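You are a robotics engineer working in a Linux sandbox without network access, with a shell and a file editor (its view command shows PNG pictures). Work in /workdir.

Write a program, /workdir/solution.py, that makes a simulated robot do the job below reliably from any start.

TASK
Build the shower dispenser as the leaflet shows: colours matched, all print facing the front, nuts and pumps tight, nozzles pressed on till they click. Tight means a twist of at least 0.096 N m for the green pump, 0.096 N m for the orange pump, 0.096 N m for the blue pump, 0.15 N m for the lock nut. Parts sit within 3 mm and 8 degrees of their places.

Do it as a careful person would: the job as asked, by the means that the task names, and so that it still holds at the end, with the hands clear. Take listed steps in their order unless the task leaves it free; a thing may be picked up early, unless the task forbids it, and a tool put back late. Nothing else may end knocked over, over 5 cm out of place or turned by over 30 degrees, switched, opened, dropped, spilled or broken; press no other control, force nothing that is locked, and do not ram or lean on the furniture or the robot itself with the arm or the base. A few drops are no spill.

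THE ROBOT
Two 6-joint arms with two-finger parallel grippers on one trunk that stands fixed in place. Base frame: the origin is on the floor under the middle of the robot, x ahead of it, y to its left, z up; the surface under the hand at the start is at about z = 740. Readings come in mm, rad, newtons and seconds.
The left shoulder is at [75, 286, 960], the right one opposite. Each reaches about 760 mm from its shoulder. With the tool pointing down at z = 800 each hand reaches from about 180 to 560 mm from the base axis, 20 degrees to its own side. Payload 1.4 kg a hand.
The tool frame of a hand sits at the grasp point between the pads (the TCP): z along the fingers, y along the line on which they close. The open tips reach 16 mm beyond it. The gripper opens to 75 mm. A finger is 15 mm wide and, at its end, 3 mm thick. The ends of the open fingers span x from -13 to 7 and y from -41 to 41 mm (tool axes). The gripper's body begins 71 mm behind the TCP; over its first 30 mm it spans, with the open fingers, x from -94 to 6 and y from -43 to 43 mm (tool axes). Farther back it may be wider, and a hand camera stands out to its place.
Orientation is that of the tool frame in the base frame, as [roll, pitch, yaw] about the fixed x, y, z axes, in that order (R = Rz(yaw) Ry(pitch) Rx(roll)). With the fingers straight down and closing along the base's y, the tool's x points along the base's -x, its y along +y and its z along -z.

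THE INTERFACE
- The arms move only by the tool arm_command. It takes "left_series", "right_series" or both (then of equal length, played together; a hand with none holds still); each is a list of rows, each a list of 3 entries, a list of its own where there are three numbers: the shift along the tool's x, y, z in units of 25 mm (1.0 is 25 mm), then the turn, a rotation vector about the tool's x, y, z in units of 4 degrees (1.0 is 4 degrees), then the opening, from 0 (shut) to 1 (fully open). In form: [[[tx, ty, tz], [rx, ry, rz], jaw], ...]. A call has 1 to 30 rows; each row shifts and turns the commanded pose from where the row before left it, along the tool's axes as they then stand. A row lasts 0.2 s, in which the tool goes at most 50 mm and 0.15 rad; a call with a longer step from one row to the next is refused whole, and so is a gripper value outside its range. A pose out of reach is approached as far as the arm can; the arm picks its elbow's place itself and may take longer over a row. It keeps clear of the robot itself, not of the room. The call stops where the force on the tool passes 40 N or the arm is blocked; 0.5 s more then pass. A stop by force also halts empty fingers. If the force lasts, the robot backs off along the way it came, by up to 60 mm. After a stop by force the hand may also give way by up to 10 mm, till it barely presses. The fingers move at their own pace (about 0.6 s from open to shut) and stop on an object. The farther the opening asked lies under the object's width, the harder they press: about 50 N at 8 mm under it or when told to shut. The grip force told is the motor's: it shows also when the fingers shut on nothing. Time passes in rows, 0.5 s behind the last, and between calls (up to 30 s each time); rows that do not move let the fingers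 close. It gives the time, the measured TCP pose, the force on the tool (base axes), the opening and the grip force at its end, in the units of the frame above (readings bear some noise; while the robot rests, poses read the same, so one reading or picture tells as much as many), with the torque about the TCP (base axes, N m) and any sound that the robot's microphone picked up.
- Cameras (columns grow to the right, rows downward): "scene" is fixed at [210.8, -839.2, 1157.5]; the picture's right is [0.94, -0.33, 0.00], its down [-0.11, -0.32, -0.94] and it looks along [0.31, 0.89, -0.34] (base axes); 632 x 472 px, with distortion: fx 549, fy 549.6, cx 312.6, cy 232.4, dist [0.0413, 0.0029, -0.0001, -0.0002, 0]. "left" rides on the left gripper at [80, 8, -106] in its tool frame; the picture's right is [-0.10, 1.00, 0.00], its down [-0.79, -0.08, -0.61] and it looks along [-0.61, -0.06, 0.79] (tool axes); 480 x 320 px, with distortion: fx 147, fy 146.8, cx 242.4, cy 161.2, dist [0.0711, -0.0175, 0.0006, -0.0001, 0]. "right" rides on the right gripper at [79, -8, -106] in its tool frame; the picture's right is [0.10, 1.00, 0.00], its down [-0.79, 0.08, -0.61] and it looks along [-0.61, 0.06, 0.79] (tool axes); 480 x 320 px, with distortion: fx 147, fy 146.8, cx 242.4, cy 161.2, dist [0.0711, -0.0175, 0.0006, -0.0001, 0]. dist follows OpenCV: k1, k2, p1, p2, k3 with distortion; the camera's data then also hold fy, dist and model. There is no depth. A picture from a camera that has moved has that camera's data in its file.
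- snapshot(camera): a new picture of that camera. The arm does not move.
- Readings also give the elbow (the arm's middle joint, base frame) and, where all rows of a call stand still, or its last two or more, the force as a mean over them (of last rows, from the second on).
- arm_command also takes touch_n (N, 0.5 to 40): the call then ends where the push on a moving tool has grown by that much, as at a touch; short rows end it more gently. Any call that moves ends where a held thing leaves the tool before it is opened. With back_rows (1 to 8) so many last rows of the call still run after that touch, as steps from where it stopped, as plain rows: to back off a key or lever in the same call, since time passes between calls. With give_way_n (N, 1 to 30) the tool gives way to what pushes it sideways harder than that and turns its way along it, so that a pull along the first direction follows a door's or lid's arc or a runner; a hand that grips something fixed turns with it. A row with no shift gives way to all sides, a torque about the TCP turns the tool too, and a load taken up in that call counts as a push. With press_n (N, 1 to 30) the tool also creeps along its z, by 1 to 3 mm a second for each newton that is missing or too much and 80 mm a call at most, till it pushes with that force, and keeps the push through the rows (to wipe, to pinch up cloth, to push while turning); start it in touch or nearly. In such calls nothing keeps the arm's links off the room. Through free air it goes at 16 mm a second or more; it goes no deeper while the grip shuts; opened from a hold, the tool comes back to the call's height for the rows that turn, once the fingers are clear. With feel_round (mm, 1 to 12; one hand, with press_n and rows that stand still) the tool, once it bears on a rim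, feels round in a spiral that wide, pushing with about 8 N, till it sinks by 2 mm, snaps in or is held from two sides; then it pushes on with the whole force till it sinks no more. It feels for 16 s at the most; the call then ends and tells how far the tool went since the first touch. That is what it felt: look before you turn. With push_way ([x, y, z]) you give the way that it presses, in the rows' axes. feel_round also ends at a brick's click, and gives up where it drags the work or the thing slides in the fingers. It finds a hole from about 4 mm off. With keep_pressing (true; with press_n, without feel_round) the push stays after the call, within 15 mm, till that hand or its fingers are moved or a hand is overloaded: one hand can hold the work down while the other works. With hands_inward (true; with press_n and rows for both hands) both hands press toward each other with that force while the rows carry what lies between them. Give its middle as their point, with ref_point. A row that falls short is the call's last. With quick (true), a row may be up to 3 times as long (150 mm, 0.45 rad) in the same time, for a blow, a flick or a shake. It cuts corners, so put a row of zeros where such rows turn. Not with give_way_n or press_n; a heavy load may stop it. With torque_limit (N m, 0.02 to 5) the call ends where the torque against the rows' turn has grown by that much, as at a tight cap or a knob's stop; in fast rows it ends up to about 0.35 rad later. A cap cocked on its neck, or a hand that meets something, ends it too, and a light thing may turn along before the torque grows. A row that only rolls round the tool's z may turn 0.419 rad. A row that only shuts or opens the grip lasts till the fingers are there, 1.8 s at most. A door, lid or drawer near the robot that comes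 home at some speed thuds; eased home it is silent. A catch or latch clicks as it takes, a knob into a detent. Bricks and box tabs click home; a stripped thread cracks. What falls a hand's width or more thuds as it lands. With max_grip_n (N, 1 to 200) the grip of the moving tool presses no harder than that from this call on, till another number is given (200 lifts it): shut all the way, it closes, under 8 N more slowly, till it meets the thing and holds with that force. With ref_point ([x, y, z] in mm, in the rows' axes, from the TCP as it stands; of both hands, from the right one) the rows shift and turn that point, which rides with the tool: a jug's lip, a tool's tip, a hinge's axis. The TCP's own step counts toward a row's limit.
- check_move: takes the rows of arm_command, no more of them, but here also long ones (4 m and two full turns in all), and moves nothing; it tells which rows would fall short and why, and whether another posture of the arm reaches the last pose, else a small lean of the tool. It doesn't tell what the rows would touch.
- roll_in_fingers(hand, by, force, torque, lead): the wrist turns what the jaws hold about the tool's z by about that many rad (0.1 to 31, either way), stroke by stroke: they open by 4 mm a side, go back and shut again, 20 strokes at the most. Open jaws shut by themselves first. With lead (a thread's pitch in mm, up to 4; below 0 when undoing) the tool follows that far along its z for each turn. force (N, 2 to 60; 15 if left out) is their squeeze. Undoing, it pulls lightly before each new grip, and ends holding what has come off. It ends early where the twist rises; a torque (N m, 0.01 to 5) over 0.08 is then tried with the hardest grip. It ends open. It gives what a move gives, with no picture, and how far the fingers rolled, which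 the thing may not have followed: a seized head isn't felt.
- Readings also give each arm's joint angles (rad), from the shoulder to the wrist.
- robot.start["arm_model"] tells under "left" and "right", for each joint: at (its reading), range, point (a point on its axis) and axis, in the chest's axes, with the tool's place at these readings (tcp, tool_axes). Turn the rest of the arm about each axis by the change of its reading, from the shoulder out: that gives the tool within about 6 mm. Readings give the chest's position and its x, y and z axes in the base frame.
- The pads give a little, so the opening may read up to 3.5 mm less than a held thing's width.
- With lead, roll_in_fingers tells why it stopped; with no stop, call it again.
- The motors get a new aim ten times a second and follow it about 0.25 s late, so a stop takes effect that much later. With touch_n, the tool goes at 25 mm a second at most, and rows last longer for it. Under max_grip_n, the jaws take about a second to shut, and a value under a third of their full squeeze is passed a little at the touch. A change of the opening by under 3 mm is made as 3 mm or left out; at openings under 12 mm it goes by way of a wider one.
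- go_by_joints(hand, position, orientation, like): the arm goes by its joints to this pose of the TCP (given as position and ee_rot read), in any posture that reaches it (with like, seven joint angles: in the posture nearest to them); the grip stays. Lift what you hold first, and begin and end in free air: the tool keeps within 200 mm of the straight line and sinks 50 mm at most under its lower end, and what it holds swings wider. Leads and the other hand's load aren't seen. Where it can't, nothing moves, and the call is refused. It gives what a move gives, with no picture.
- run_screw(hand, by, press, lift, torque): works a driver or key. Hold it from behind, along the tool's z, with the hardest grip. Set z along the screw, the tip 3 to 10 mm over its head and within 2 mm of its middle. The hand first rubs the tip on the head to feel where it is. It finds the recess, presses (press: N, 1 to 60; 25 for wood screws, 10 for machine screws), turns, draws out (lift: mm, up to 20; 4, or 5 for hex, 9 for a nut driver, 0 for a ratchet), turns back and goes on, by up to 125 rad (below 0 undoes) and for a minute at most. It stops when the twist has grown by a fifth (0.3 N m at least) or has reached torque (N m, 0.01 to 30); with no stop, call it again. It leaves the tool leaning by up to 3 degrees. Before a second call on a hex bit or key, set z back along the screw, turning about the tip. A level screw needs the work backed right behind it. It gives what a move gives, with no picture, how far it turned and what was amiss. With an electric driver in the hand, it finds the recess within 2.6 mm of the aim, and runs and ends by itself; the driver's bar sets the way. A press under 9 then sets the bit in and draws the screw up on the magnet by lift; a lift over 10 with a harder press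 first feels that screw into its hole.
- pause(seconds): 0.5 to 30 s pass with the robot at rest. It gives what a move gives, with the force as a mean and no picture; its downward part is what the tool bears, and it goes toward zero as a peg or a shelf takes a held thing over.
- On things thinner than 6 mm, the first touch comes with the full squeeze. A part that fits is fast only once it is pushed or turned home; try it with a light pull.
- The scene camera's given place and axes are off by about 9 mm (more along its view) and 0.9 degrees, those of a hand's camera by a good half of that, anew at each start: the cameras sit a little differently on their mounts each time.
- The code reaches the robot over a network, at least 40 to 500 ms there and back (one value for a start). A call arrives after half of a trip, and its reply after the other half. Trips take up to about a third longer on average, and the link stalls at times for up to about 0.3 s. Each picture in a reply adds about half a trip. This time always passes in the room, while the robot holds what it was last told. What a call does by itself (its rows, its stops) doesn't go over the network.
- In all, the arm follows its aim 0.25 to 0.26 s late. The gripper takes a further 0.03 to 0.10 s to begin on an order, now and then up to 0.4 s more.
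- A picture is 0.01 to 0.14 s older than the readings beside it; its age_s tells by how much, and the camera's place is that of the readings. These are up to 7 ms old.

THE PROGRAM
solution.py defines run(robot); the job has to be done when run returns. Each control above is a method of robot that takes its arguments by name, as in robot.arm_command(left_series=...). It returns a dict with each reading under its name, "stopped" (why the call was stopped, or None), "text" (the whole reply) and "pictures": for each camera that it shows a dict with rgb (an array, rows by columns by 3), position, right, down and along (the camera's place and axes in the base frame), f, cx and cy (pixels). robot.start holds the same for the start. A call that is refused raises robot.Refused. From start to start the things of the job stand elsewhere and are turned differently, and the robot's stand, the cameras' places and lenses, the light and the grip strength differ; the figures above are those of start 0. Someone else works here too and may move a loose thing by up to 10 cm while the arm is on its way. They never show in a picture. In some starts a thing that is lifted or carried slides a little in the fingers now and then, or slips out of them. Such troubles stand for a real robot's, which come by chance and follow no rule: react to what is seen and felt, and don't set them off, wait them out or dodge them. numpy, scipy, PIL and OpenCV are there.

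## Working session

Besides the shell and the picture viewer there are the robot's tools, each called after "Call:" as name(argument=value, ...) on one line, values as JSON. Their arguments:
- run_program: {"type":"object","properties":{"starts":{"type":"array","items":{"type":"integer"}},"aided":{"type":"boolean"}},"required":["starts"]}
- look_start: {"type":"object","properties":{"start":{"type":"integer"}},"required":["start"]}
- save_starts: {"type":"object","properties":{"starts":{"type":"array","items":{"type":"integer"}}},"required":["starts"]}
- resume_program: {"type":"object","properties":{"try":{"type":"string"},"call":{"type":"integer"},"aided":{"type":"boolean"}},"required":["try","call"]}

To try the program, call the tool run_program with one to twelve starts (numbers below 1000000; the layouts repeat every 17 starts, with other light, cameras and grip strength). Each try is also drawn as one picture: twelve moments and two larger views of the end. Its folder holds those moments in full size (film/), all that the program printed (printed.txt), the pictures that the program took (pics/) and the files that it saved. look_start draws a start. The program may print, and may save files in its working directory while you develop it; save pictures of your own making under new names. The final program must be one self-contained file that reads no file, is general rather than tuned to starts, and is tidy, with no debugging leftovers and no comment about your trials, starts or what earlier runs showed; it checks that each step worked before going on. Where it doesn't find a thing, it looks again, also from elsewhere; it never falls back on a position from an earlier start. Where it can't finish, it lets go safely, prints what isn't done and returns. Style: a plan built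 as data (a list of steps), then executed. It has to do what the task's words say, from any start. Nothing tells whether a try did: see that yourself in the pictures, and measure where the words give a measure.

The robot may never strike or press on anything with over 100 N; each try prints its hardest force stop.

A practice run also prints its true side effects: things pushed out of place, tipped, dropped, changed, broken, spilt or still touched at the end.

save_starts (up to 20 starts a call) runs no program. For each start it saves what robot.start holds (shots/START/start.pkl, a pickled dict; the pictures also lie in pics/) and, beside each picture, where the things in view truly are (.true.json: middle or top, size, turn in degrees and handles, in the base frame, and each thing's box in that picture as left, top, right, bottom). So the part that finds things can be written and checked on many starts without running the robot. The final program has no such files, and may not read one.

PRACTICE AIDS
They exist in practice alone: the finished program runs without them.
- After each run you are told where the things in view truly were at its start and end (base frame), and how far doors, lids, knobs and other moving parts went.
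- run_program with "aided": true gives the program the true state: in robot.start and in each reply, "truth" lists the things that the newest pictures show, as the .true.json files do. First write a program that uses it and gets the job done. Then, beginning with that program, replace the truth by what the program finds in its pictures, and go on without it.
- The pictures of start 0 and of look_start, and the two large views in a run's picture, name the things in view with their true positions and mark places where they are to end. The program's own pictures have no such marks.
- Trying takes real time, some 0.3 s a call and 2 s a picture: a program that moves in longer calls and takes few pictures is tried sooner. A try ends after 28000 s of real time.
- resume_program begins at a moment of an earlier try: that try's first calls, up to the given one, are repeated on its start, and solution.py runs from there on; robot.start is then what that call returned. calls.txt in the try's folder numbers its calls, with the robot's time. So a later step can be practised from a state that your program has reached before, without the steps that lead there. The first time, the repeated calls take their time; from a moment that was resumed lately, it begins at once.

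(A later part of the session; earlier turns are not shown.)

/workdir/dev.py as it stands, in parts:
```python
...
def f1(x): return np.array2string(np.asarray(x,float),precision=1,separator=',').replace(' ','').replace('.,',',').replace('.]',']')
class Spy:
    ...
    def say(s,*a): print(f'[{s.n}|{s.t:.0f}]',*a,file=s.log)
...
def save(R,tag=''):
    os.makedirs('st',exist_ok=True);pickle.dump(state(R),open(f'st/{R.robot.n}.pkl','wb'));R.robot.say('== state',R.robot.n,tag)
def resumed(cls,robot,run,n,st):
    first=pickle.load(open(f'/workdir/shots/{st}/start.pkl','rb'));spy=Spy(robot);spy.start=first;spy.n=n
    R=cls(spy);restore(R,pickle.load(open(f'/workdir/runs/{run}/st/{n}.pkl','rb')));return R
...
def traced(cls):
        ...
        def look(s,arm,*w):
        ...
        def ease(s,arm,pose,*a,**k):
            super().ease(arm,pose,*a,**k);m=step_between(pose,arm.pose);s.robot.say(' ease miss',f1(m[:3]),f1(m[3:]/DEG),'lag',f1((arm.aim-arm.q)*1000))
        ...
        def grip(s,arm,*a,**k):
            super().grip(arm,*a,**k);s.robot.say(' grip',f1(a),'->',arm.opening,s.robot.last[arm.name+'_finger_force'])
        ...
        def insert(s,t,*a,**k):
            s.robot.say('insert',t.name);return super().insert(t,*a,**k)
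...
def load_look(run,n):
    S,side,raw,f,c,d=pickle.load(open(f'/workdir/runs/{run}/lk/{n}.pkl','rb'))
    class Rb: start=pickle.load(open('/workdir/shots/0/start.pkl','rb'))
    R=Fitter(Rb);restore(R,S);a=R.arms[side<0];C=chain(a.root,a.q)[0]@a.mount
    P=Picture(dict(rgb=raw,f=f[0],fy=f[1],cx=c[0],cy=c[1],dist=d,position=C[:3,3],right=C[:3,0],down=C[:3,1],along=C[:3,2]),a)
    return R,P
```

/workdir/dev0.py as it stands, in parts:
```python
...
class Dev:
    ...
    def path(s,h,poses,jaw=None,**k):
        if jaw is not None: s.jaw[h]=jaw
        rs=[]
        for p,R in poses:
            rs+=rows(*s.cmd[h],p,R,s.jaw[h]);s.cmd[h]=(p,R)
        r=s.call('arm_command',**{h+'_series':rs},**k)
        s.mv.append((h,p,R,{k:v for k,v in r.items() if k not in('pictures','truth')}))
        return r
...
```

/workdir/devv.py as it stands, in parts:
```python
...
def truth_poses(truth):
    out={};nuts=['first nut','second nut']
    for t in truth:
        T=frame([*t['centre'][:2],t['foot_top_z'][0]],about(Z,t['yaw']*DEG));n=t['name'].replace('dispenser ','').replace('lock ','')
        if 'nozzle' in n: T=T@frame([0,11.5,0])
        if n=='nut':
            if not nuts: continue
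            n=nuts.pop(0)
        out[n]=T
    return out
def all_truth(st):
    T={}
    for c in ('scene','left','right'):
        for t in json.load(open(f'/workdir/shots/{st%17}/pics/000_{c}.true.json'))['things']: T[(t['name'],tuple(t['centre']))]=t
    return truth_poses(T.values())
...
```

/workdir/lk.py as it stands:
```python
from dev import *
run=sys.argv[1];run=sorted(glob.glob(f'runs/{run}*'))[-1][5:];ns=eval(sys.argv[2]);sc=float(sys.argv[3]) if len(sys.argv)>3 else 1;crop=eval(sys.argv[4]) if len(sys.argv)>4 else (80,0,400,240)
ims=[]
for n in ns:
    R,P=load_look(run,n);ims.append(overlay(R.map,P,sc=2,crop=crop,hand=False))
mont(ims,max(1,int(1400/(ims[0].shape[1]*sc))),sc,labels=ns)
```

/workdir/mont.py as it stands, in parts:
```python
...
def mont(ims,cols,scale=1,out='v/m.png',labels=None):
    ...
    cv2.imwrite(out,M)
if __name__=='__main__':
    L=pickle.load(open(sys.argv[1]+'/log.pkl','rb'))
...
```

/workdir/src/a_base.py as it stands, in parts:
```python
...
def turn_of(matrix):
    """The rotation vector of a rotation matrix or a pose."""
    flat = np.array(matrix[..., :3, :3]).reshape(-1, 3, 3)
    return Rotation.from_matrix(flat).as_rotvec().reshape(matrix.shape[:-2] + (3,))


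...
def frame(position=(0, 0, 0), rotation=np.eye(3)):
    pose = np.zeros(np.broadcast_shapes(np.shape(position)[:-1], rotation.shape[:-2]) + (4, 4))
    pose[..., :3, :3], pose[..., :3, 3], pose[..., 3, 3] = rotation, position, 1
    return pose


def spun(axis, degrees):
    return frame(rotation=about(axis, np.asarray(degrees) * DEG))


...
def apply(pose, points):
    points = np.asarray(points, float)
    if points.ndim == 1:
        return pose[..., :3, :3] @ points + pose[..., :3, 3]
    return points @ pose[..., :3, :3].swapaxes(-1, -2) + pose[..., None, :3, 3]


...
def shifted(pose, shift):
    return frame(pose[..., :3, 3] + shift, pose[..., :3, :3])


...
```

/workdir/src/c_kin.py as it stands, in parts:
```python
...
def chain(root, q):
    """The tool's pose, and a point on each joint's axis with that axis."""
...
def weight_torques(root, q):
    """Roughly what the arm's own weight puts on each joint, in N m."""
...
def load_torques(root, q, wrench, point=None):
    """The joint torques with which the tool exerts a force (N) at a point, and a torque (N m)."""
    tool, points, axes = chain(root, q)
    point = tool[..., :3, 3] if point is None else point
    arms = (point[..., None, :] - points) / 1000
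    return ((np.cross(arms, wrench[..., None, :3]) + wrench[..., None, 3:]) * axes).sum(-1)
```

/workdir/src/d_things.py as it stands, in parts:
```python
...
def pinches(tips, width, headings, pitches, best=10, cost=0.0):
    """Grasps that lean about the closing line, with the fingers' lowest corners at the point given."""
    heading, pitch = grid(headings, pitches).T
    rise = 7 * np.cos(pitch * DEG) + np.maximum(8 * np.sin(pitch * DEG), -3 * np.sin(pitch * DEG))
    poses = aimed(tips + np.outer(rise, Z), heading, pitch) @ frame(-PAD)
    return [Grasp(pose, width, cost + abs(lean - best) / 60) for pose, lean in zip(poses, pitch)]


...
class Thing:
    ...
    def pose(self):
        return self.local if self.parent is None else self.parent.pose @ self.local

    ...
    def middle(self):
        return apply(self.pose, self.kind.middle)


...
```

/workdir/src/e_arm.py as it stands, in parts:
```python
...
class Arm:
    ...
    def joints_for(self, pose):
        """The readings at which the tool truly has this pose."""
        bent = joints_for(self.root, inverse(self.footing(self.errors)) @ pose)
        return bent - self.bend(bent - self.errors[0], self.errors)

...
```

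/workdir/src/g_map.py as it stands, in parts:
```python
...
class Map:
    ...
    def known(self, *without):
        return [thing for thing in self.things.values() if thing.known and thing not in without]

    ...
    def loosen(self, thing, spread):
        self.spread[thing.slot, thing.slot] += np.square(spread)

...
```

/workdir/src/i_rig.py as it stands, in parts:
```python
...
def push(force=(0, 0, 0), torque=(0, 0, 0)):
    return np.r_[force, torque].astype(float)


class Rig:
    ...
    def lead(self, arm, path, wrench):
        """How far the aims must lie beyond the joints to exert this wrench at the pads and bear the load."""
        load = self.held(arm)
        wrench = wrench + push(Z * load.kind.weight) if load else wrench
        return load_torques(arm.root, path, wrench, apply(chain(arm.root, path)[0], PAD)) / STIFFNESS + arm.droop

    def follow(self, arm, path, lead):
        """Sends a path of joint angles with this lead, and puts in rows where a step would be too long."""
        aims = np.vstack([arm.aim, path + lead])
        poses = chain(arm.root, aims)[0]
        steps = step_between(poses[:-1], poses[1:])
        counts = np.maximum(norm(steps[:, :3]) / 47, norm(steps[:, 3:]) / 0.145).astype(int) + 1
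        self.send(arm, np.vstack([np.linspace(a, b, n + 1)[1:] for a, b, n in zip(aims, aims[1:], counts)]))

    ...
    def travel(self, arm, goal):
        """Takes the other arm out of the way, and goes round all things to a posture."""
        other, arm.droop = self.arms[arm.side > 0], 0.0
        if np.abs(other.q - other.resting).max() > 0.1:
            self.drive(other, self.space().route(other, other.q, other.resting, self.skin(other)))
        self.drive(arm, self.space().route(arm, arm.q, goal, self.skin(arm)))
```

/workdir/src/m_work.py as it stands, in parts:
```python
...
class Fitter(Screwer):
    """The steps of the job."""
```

```bash
cd /workdir; cat > lay.py <<'EOF'
from dev import *
def world(st):
    R=Fitter(type('Rb',(),dict(start=pickle.load(open(f'/workdir/shots/{st}/start.pkl','rb')))));T=all_truth(st);M=R.map
    for n,p in T.items():
        if n in M.things: M.put(M.things[n],p,RESTING/10)
    B=T['bar'][:3,3]*[1,1,0]+TABLE*Z;yaw=spun(Z,-90)
    for n,o in(('cradle',(0,0,0)),('holder',(75,280,0)),('rack',(230,-270,0)),('leaflet',(350,0,0))): M.put(M.things[n],frame(B+o)@yaw,RESTING/10)
    pl=np.array([t.middle[:2] for t in M.known()]);R.area=np.array([pl.min(0),pl.max(0)])
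    return R
COL=dict(steel=(160,160,160),black=(30,30,30),wood=(60,110,170),white=(230,230,230),green=(0,170,0),orange=(0,120,255),blue=(255,80,0))
def draw(R,ghosts=(),s=.3):
    im=np.full((int(660*s),int(1150*s),3),(170,210,225),np.uint8);px=lambda p:np.c_[(575-p[:,1])*s,(810-p[:,0])*s].round().astype(np.int32)
    for t in sorted(R.map.known(),key=lambda t:t.middle[2]):
        for so in t.kind.solids: cv2.fillConvexPoly(im,cv2.convexHull(px(apply(t.pose,so.corners))),COL[so.paint])
    for g in ghosts: cv2.polylines(im,[px(apply(g,np.array([[-120,-44,0],[120,-44,0],[120,44,0],[0,60,0],[-120,44,0]])))],True,(0,0,255))
    im[:,-1]=im[-1]=0
    return im
if __name__=='__main__':
    mont([draw(world(k)) for k in range(17)],4,labels=range(17))
EOF
python3 lay.py
```

```text
(no output)
```

View /workdir/v/m.png

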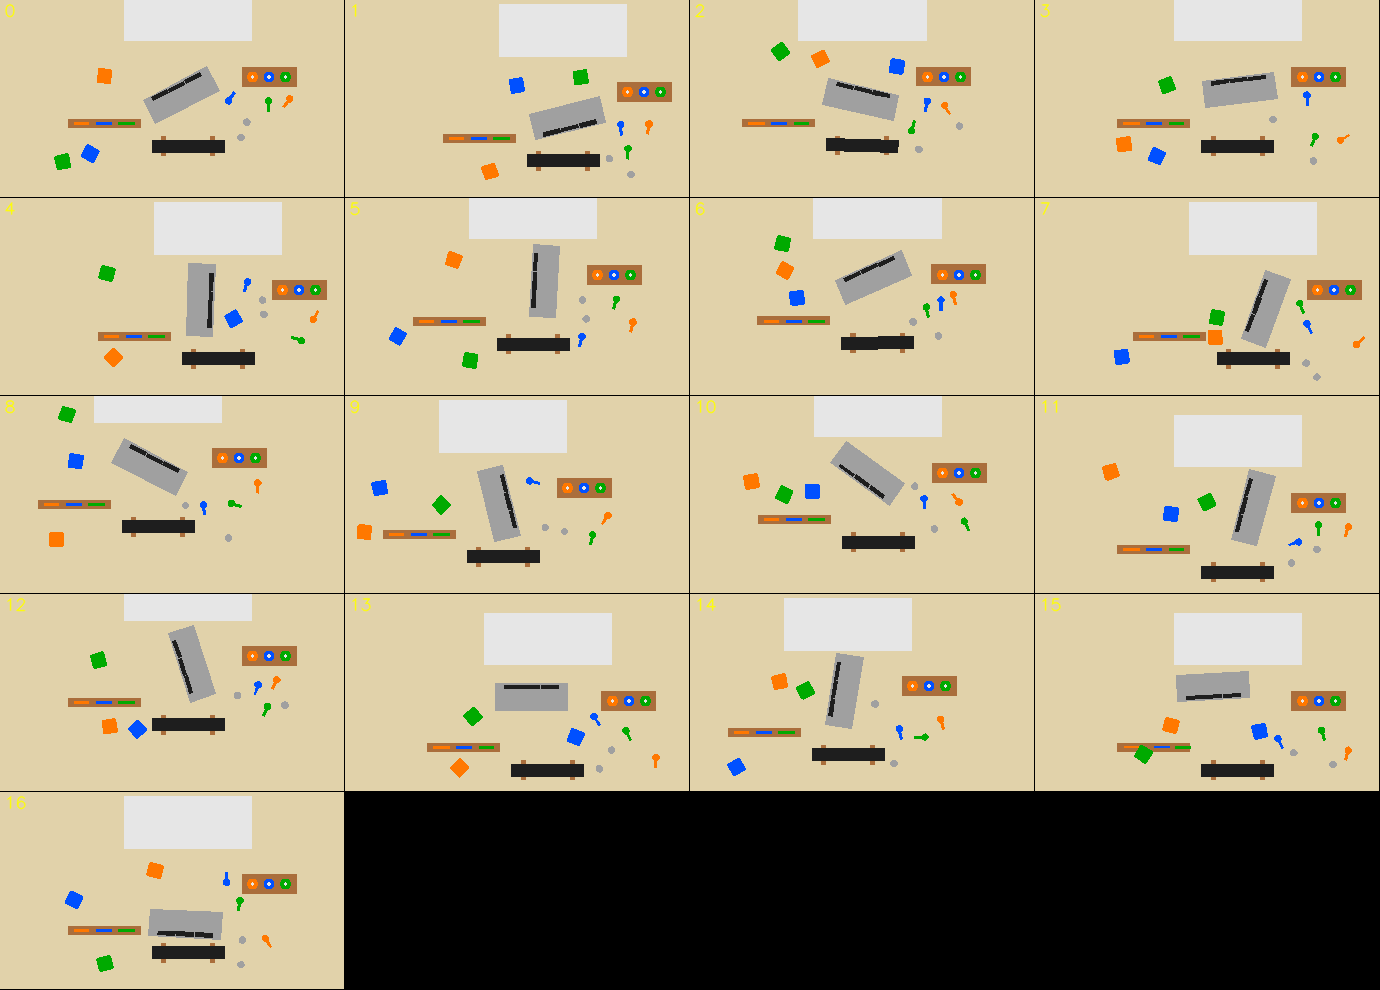

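```bash
cd /workdir; for r in 007_start0 008_start16 009_start16; do echo "## $r"; tail -n 28 runs/$r/solution.py | cut -c1-200; done 2>/dev/null | tail -60; cut -c1-200 runs/009_start16/printed.txt | tail -22
```

```text
    rec=[]
    def note(tag):
        r=d.call('pause',seconds=0.5)
        p,R=pose(r,h);q=A.ik(p,R,np.array(r[h+'_joint angles'])[J6]);qc=A.ik(*d.cmd[h],q)
        a,B,P,X=A.fk(q,True);J=np.vstack([np.cross(X,a-P).T/1000,X.T])
        F=np.r_[r.get(h+'_mean force',r[h+'_wrist_force']),r[h+'_wrist_torque']]
        rec.append((tag,q,qc,F,J));print(tag,p,'lag',((qc-q)*1000).round(0),'tau',J.T@F,'F',F[:3])
        return q,J
    d.jgo(h,[330,-400,800],down(),0);note('a')
    d.go(h,[330,-400,750],down());q0,J=note('touch')
    K=np.array([80,80,80,20,10,10.])
    for F in([0,0,-5],[0,0,-10],[0,0,-20],[0,0,-28],[0,5,-24],[0,-5,-24],[5,0,-24],[-5,0,-24],[0,0,-10],[0,0,0]):
        r=d.go(h,*A.fk(q0+J[:3].T@np.array(F)/K),step=10);note(str(F)+str(r['stopped']))
    d.go(h,[330,-400,790],down());note('up')
    r=d.go(h,[330,-400,720],down(),touch_n=4);print(r['text'][:200]);note('touchstop')
    d.cmd[h]=pose(d.last,h);d.go(h,d.cmd[h][0]+[0,0,40],d.cmd[h][1]);note('up40')
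    d.go(h,d.cmd[h][0]+[0,0,-30],d.cmd[h][1]);note('dn30')
    r=d.call('arm_command',right_series=[[[0,0,0],[0,0,0],0]]*20,press_n=20);print(r['text']);note('pressed')
    d.go(h,d.cmd[h][0]+[0,0,60],d.cmd[h][1]);note('up60')
    pickle.dump(rec,open('rec.pkl','wb'))
    T={t['name']:t for t in robot.start['truth']};S=np.array(T['dispenser stand']['centre']);y=np.radians(T['dispenser stand']['yaw'])
    e=np.array([np.cos(y),np.sin(y),0]);n=np.array([-e[1],e[0],0]);e*=-np.sign(e[1]);n*=np.sign(n[0])
    p=S+e*62-n*75;p[2]=900;R=d.reach(h,p,20);d.jgo(h,p,R);p[2]=778;d.go(h,p,R);note('before')
    for i in range(1,7):
        d.go(h,p+n*20*i,R,step=8);note('push')
    d.go(h,p+n*90+[0,0,120],R)
## 008_start16
import sys; sys.path.insert(0,'/workdir')
from dev0 import *
def run(robot):
    d=Dev(robot);d.quiet=True;h='right';A=d.arm[h]
    def note(tag):
        r=d.call('pause',seconds=0.5)
        p,R=pose(r,h);q=A.ik(p,R,np.array(r[h+'_joint angles'])[J6]);qc=A.ik(*d.cmd[h],q)
        print(tag,p,'lag',((qc-q)*1000).round(0),'F',r[h+'_mean force'],r[h+'_wrist_torque'],r[h+'_opening'])
    T={t['name']:t for t in robot.start['truth']};S=np.array(T['dispenser stand']['centre'])
    d.jgo('left',[280,330,990],down())
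    p=S+[8,0,0];p[2]=920;R=down();d.jgo(h,p,R,0);p[2]=800;d.go(h,p,R);d.snap(h);p[2]=768;d.go(h,p,R,step=8);note('before')
    for i in range(1,7):
        r=d.go(h,p+np.array([12*i,0,0]),R,step=8);note('push '+str(r['stopped']))
    d.snap(h)
    d.go(h,p+[50,0,0],R);d.go(h,p+[50,0,150],R);d.snap(h)
## 009_start16
import sys; sys.path.insert(0,'/workdir')
from dev0 import *
def run(robot):
    d=Dev(robot);d.quiet=True;h='right';A=d.arm[h]
    def note(tag):
        r=d.call('pause',seconds=0.5)
        p,R=pose(r,h);q=A.ik(p,R,np.array(r[h+'_joint angles'])[J6]);qc=A.ik(*d.cmd[h],q)
        a,B,P,X=A.fk(q,True);J=np.vstack([np.cross(X,a-P).T/1000,X.T])
        print(tag,p,'lag',((qc-q)*1000).round(0),'F',r[h+'_mean force'],r[h+'_wrist_torque'],r[h+'_opening']);return q,J
    T={t['name']:t for t in robot.start['truth']};S=np.array(T['dispenser stand']['centre'])
    d.jgo('left',[280,330,990],down())
    p=S+[8,0,0];p[2]=920;R=down();d.jgo(h,p,R,0);p[2]=800;d.go(h,p,R);p[2]=768;d.go(h,p,R,step=8);d.go(h,p+[8,0,0],R);q0,J=note('before')
    K=np.array([80,80,80,10,10,10.])
    for F in(10,14,18,22,26,30,0):
        r=d.go(h,*A.fk(q0+J[:3].T@np.array([F,0,0])/K),step=10);note(str(F)+str(r['stopped']))
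        if F in(30,): d.snap(h)
    d.go(h,p+[0,0,150],R);d.snap(h)
before [384.4 -41.4 770.7] lag [ -2.  11. -10.  -2.   6.  -4.] F [-3.35, -1.49, 0.6] [-0.01, -0.08, -0.03] 0.0
10None [391.8 -41.4 773.5] lag [ -28.  -16.  -25. -191.   80.   -4.] F [-7.84, 0.57, 0.88] [-0.06, 0.12, -0.01] 0.0
14None [414.5 -39.5 775.6] lag [ -29.  -16.  -35. -203.   81.   -1.] F [-7.98, 0.32, 0.34] [-0.06, 0.08, 0.01] 0.0
18None [453.4 -35.3 780.6] lag [ -23.  -22.  -31. -169.   63.   -2.] F [-7.59, -0.19, -0.24] [-0.05, 0.04, -0.01] 0.0
22None [528.1 -27.8 803.9] lag [ -1. -28.  -9. -18.  10.  -4.] F [-0.49, 0.09, -1.46] [-0.01, 0.06, 0.01] 0.0
26None [558.3 -25.1 829.1] lag [ -4. -15.  -9.  -6.   3.  -2.] F [0.64, 0.58, -1.04] [0.02, 0.06, 0.0] 0.0
30None [584.6 -25.9 849.6] lag [ -2. -17.  -4.  -6.  10.  -0.] F [1.12, 1.06, -0.99] [0.03, 0.04, -0.02] 0.0
0None [389.4 -41.1 775.8] lag [ 4. 11.  5.  1. -7. -3.] F [-0.95, -1.27, 0.93] [-0.01, -0.01, -0.04] 0.0
```

```bash
cd /workdir; cat > solution.py <<'EOF'
import sys; sys.path.insert(0,'/workdir')
from dev import *
def run(robot):
    R=resumed(traced(Fitter),robot,'013_start16',33,16);say=R.robot.say;T=R.things;stand=T['stand']
    def rep(s):
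        J=load_torques(arm.root,np.tile(arm.q,(6,1)),np.eye(6),apply(chain(arm.root,arm.q)[0],PAD));w=np.linalg.solve(J.T,STIFFNESS*(arm.aim-arm.q))
        R.look(arm,stand);t=[x for x in R.robot.truth if 'stand' in x['name']][0]
        say(s,'wrench',w.round(2),arm.wrench,'open',arm.opening,'true',t['centre'],t['yaw'],t['tilt'],t['foot_top_z'],'est',f1(stand.middle),f1(turn_of(stand.pose@spun(Z,93))/DEG))
    try:
        arm=R.arms[1];g=pinches((31,3,9),14,[90],[10])[0];arm.jaw=30/75
        R.travel(arm,arm.joints_for(shifted(stand.pose@g.pose,45*Z)));R.look(arm,stand)
        R.ease(arm,stand.pose@g.pose);R.grip(arm,0);rep('gripped');R.map.put(stand,stand.pose,IN_HAND,arm);save(R)
        P=arm.pose
        for h in (15,30,45,60,75):
            q=arm.joints_for(P);path=np.tile(q,(5,1))
            R.follow(arm,path,R.lead(arm,path,push(Z*h/5,np.cross(stand.pose[:3,:3]@[-.031,0,0],Z*h/5)))+np.outer([1.2,-1,.8,-.6,0],FRICTION));R.map.loosen(stand,IN_HAND*2);rep(h/5)
            if arm.pose[2,3]>P[2,3]+15: break
    except Exception: traceback.print_exc()
EOF
```

```text
(no output)
```

Call:
resume_program(try="013_start16", call=33, aided=true)

```text
start 16: the program ran to its end; ended at 78 s after 15 calls; force stops 0; side effects: hk stand is still touched; picture: runs/021_start16/film.png
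truly, at the start (base frame, mm): dispenser stand middle [371.0, -42.0, 806.0], turned -93.0 degrees; green flask middle [240.0, 227.0, 805.0], turned -165.0 degrees; green nameplate middle [350.0, 155.0, 758.0], turned -90.0 degrees; orange flask middle [549.0, 60.0, 805.0], turned 164.0 degrees; orange nameplate middle [350.0, 305.0, 758.0], turned -90.0 degrees; blue flask middle [452.0, 330.0, 805.0], turned -28.0 degrees; blue nameplate middle [350.0, 230.0, 758.0], turned -90.0 degrees; lock bar middle [275.0, -50.0, 753.0], turned -90.0 degrees; green pump middle [505.0, -375.0, 817.0], turned -90.0 degrees; green nozzle middle [438.0, -222.0, 749.0], turned -97.0 degrees; orange pump middle [505.0, -265.0, 817.0], turned -90.0 degrees; orange nozzle middle [314.0, -314.0, 749.0], turned -55.0 degrees; blue pump middle [505.0, -320.0, 817.0], turned -90.0 degrees; blue nozzle middle [522.0, -179.0, 749.0], turned 88.0 degrees; lock nut middle [236.0, -226.0, 748.0], turned -110.0 degrees; lock nut middle [319.0, -231.0, 748.0], turned -125.0 degrees
truly, at the end (base frame, mm): dispenser stand middle [371.0, -41.0, 806.0], turned -93.0 degrees; green flask middle [240.0, 227.0, 805.0], turned -165.0 degrees; green nameplate middle [350.0, 155.0, 758.0], turned -90.0 degrees; orange flask middle [549.0, 60.0, 805.0], turned 164.0 degrees; orange nameplate middle [350.0, 305.0, 758.0], turned -90.0 degrees; blue flask middle [452.0, 330.0, 805.0], turned -28.0 degrees; blue nameplate middle [350.0, 230.0, 758.0], turned -90.0 degrees; lock bar middle [275.0, -50.0, 753.0], turned -90.0 degrees; green pump middle [505.0, -375.0, 817.0], turned -90.0 degrees; green nozzle middle [438.0, -222.0, 749.0], turned -97.0 degrees; orange pump middle [505.0, -265.0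, 817.0], turned -90.0 degrees; orange nozzle middle [314.0, -314.0, 749.0], turned -55.0 degrees; blue pump middle [505.0, -320.0, 817.0], turned -90.0 degrees; blue nozzle middle [522.0, -179.0, 749.0], turned 88.0 degrees; lock nut middle [236.0, -226.0, 748.0], turned -110.0 degrees; lock nut middle [319.0, -231.0, 748.0], turned -125.0 degrees
```

```bash
cd /workdir; cut -c1-260 runs/021_start16/log.txt | grep -v 'state\|grip .27'
```

```text
[35|61]  look r stand:.77  bad gnoz snut
[36|64]  ease miss [1.6,0.6,2.2] [0.2,-0.4,-0.1] lag [1.1,6,0.6,1.5,0.4,1.1]
[37|65]  grip [0] -> 14.6 51.9
[38|65]  look r stand:.78  bad gnoz snut
[38|65] gripped wrench [ 0.3   0.2  -1.07 -0.01  0.08  0.  ] [ 0.2  -0.5   1.   -0.22  0.21  0.08] open 14.6 true [371.0, -42.0, 806.0] -93.0 0 [740.0, 871.0] est [369,-43,805.6] [-0,-0,-0.1]
[40|68]  look r stand:.78  bad gnoz snut
[40|68] 3.0 wrench [ 0.18  0.39  2.58 -0.01  0.04 -0.  ] [ 0.7  -0.1  -3.2  -0.06  0.1   0.09] open 14.6 true [371.0, -42.0, 806.0] -93.0 0 [740.0, 871.0] est [369,-42.9,806.1] [0.1,-0.2,-0.1]
[42|70]  look r stand:.79  bad gnoz snut
[42|70] 6.0 wrench [ 0.61  0.59  5.39  0.03  0.13 -0.  ] [ 2.   -0.3  -5.8  -0.05  0.09  0.09] open 14.6 true [371.0, -42.0, 806.0] -93.0 0 [740.0, 871.0] est [368.9,-42.8,806.3] [0.2,-0.2,-0.1]
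[44|72]  look r stand:.78  bad bar gnoz snut
[44|72] 9.0 wrench [ 0.18  0.17  8.4   0.21  0.   -0.01] [ 1.7   1.5  -8.4  -0.11  0.2   0.08] open 14.6 true [371.0, -42.0, 806.0] -93.0 0 [740.0, 872.0] est [368.5,-42.2,806.8] [0.3,-0.1,-0.1]
[46|75]  look r stand:.65  bad bar gnoz snut
[46|75] 12.0 wrench [-0.18 -0.04 11.29  0.35 -0.1  -0.01] [  1.1    0.6  -11.2   -0.16   0.21   0.15] open 14.6 true [371.0, -42.0, 806.0] -93.0 0 [740.0, 872.0] est [367.4,-41.8,807.6] [-0.1,-1.9,-0.4]
[48|77]  look r stand:.46  bad ofla opum gnoz snut
[48|77] 15.0 wrench [ 0.14  0.57 14.1   0.26  0.01 -0.02] [ -0.2   -0.5  -12.9   -0.44   0.04   0.02] open 14.6 true [371.0, -41.0, 806.0] -93.0 0 [740.0, 872.0] est [364.7,-41.9,808.5] [0.4,-8.4,-0.2]
```

```bash
cd /workdir; python3 lk.py 021 "[38,48]" 0.72 "(0,0,480,320)"; python3 - <<'EOF'
from dev import *
for n in(38,44,46,48):
    R,P=load_look('021_start16',n);a=R.arms[1];print(n,f1(a.q*1000),f1(a.pose[:3,3]),f1(turn_of(a.pose@frame(rotation=DOWN))/DEG),f1(weight_torques(a.root,a.q)))
EOF
```

```text
38 [612.8,643.9,258.6,-1069.9,-103.9,-729.2] [368.9,-73.8,767.9] [-0.3,-10.3,-3] [0,9.3,4.3,0.2,-0,0]
44 [613.2,639.8,257.3,-1068.9,-99.4,-728.4] [368.5,-72.9,768.9] [-0,-10.2,-2.9] [0,9.3,4.3,0.2,-0,0]
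46 [612.6,638.8,257.2,-1069.7,-98.4,-728.9] [368.8,-72.9,769.2] [0,-10.2,-3] [0,9.3,4.3,0.2,-0,0]
48 [610.1,637.3,256.2,-1072.3,-96.5,-727.6] [370,-72.6,769.9] [0.3,-10.3,-3] [0,9.3,4.3,0.2,-0,0]
```

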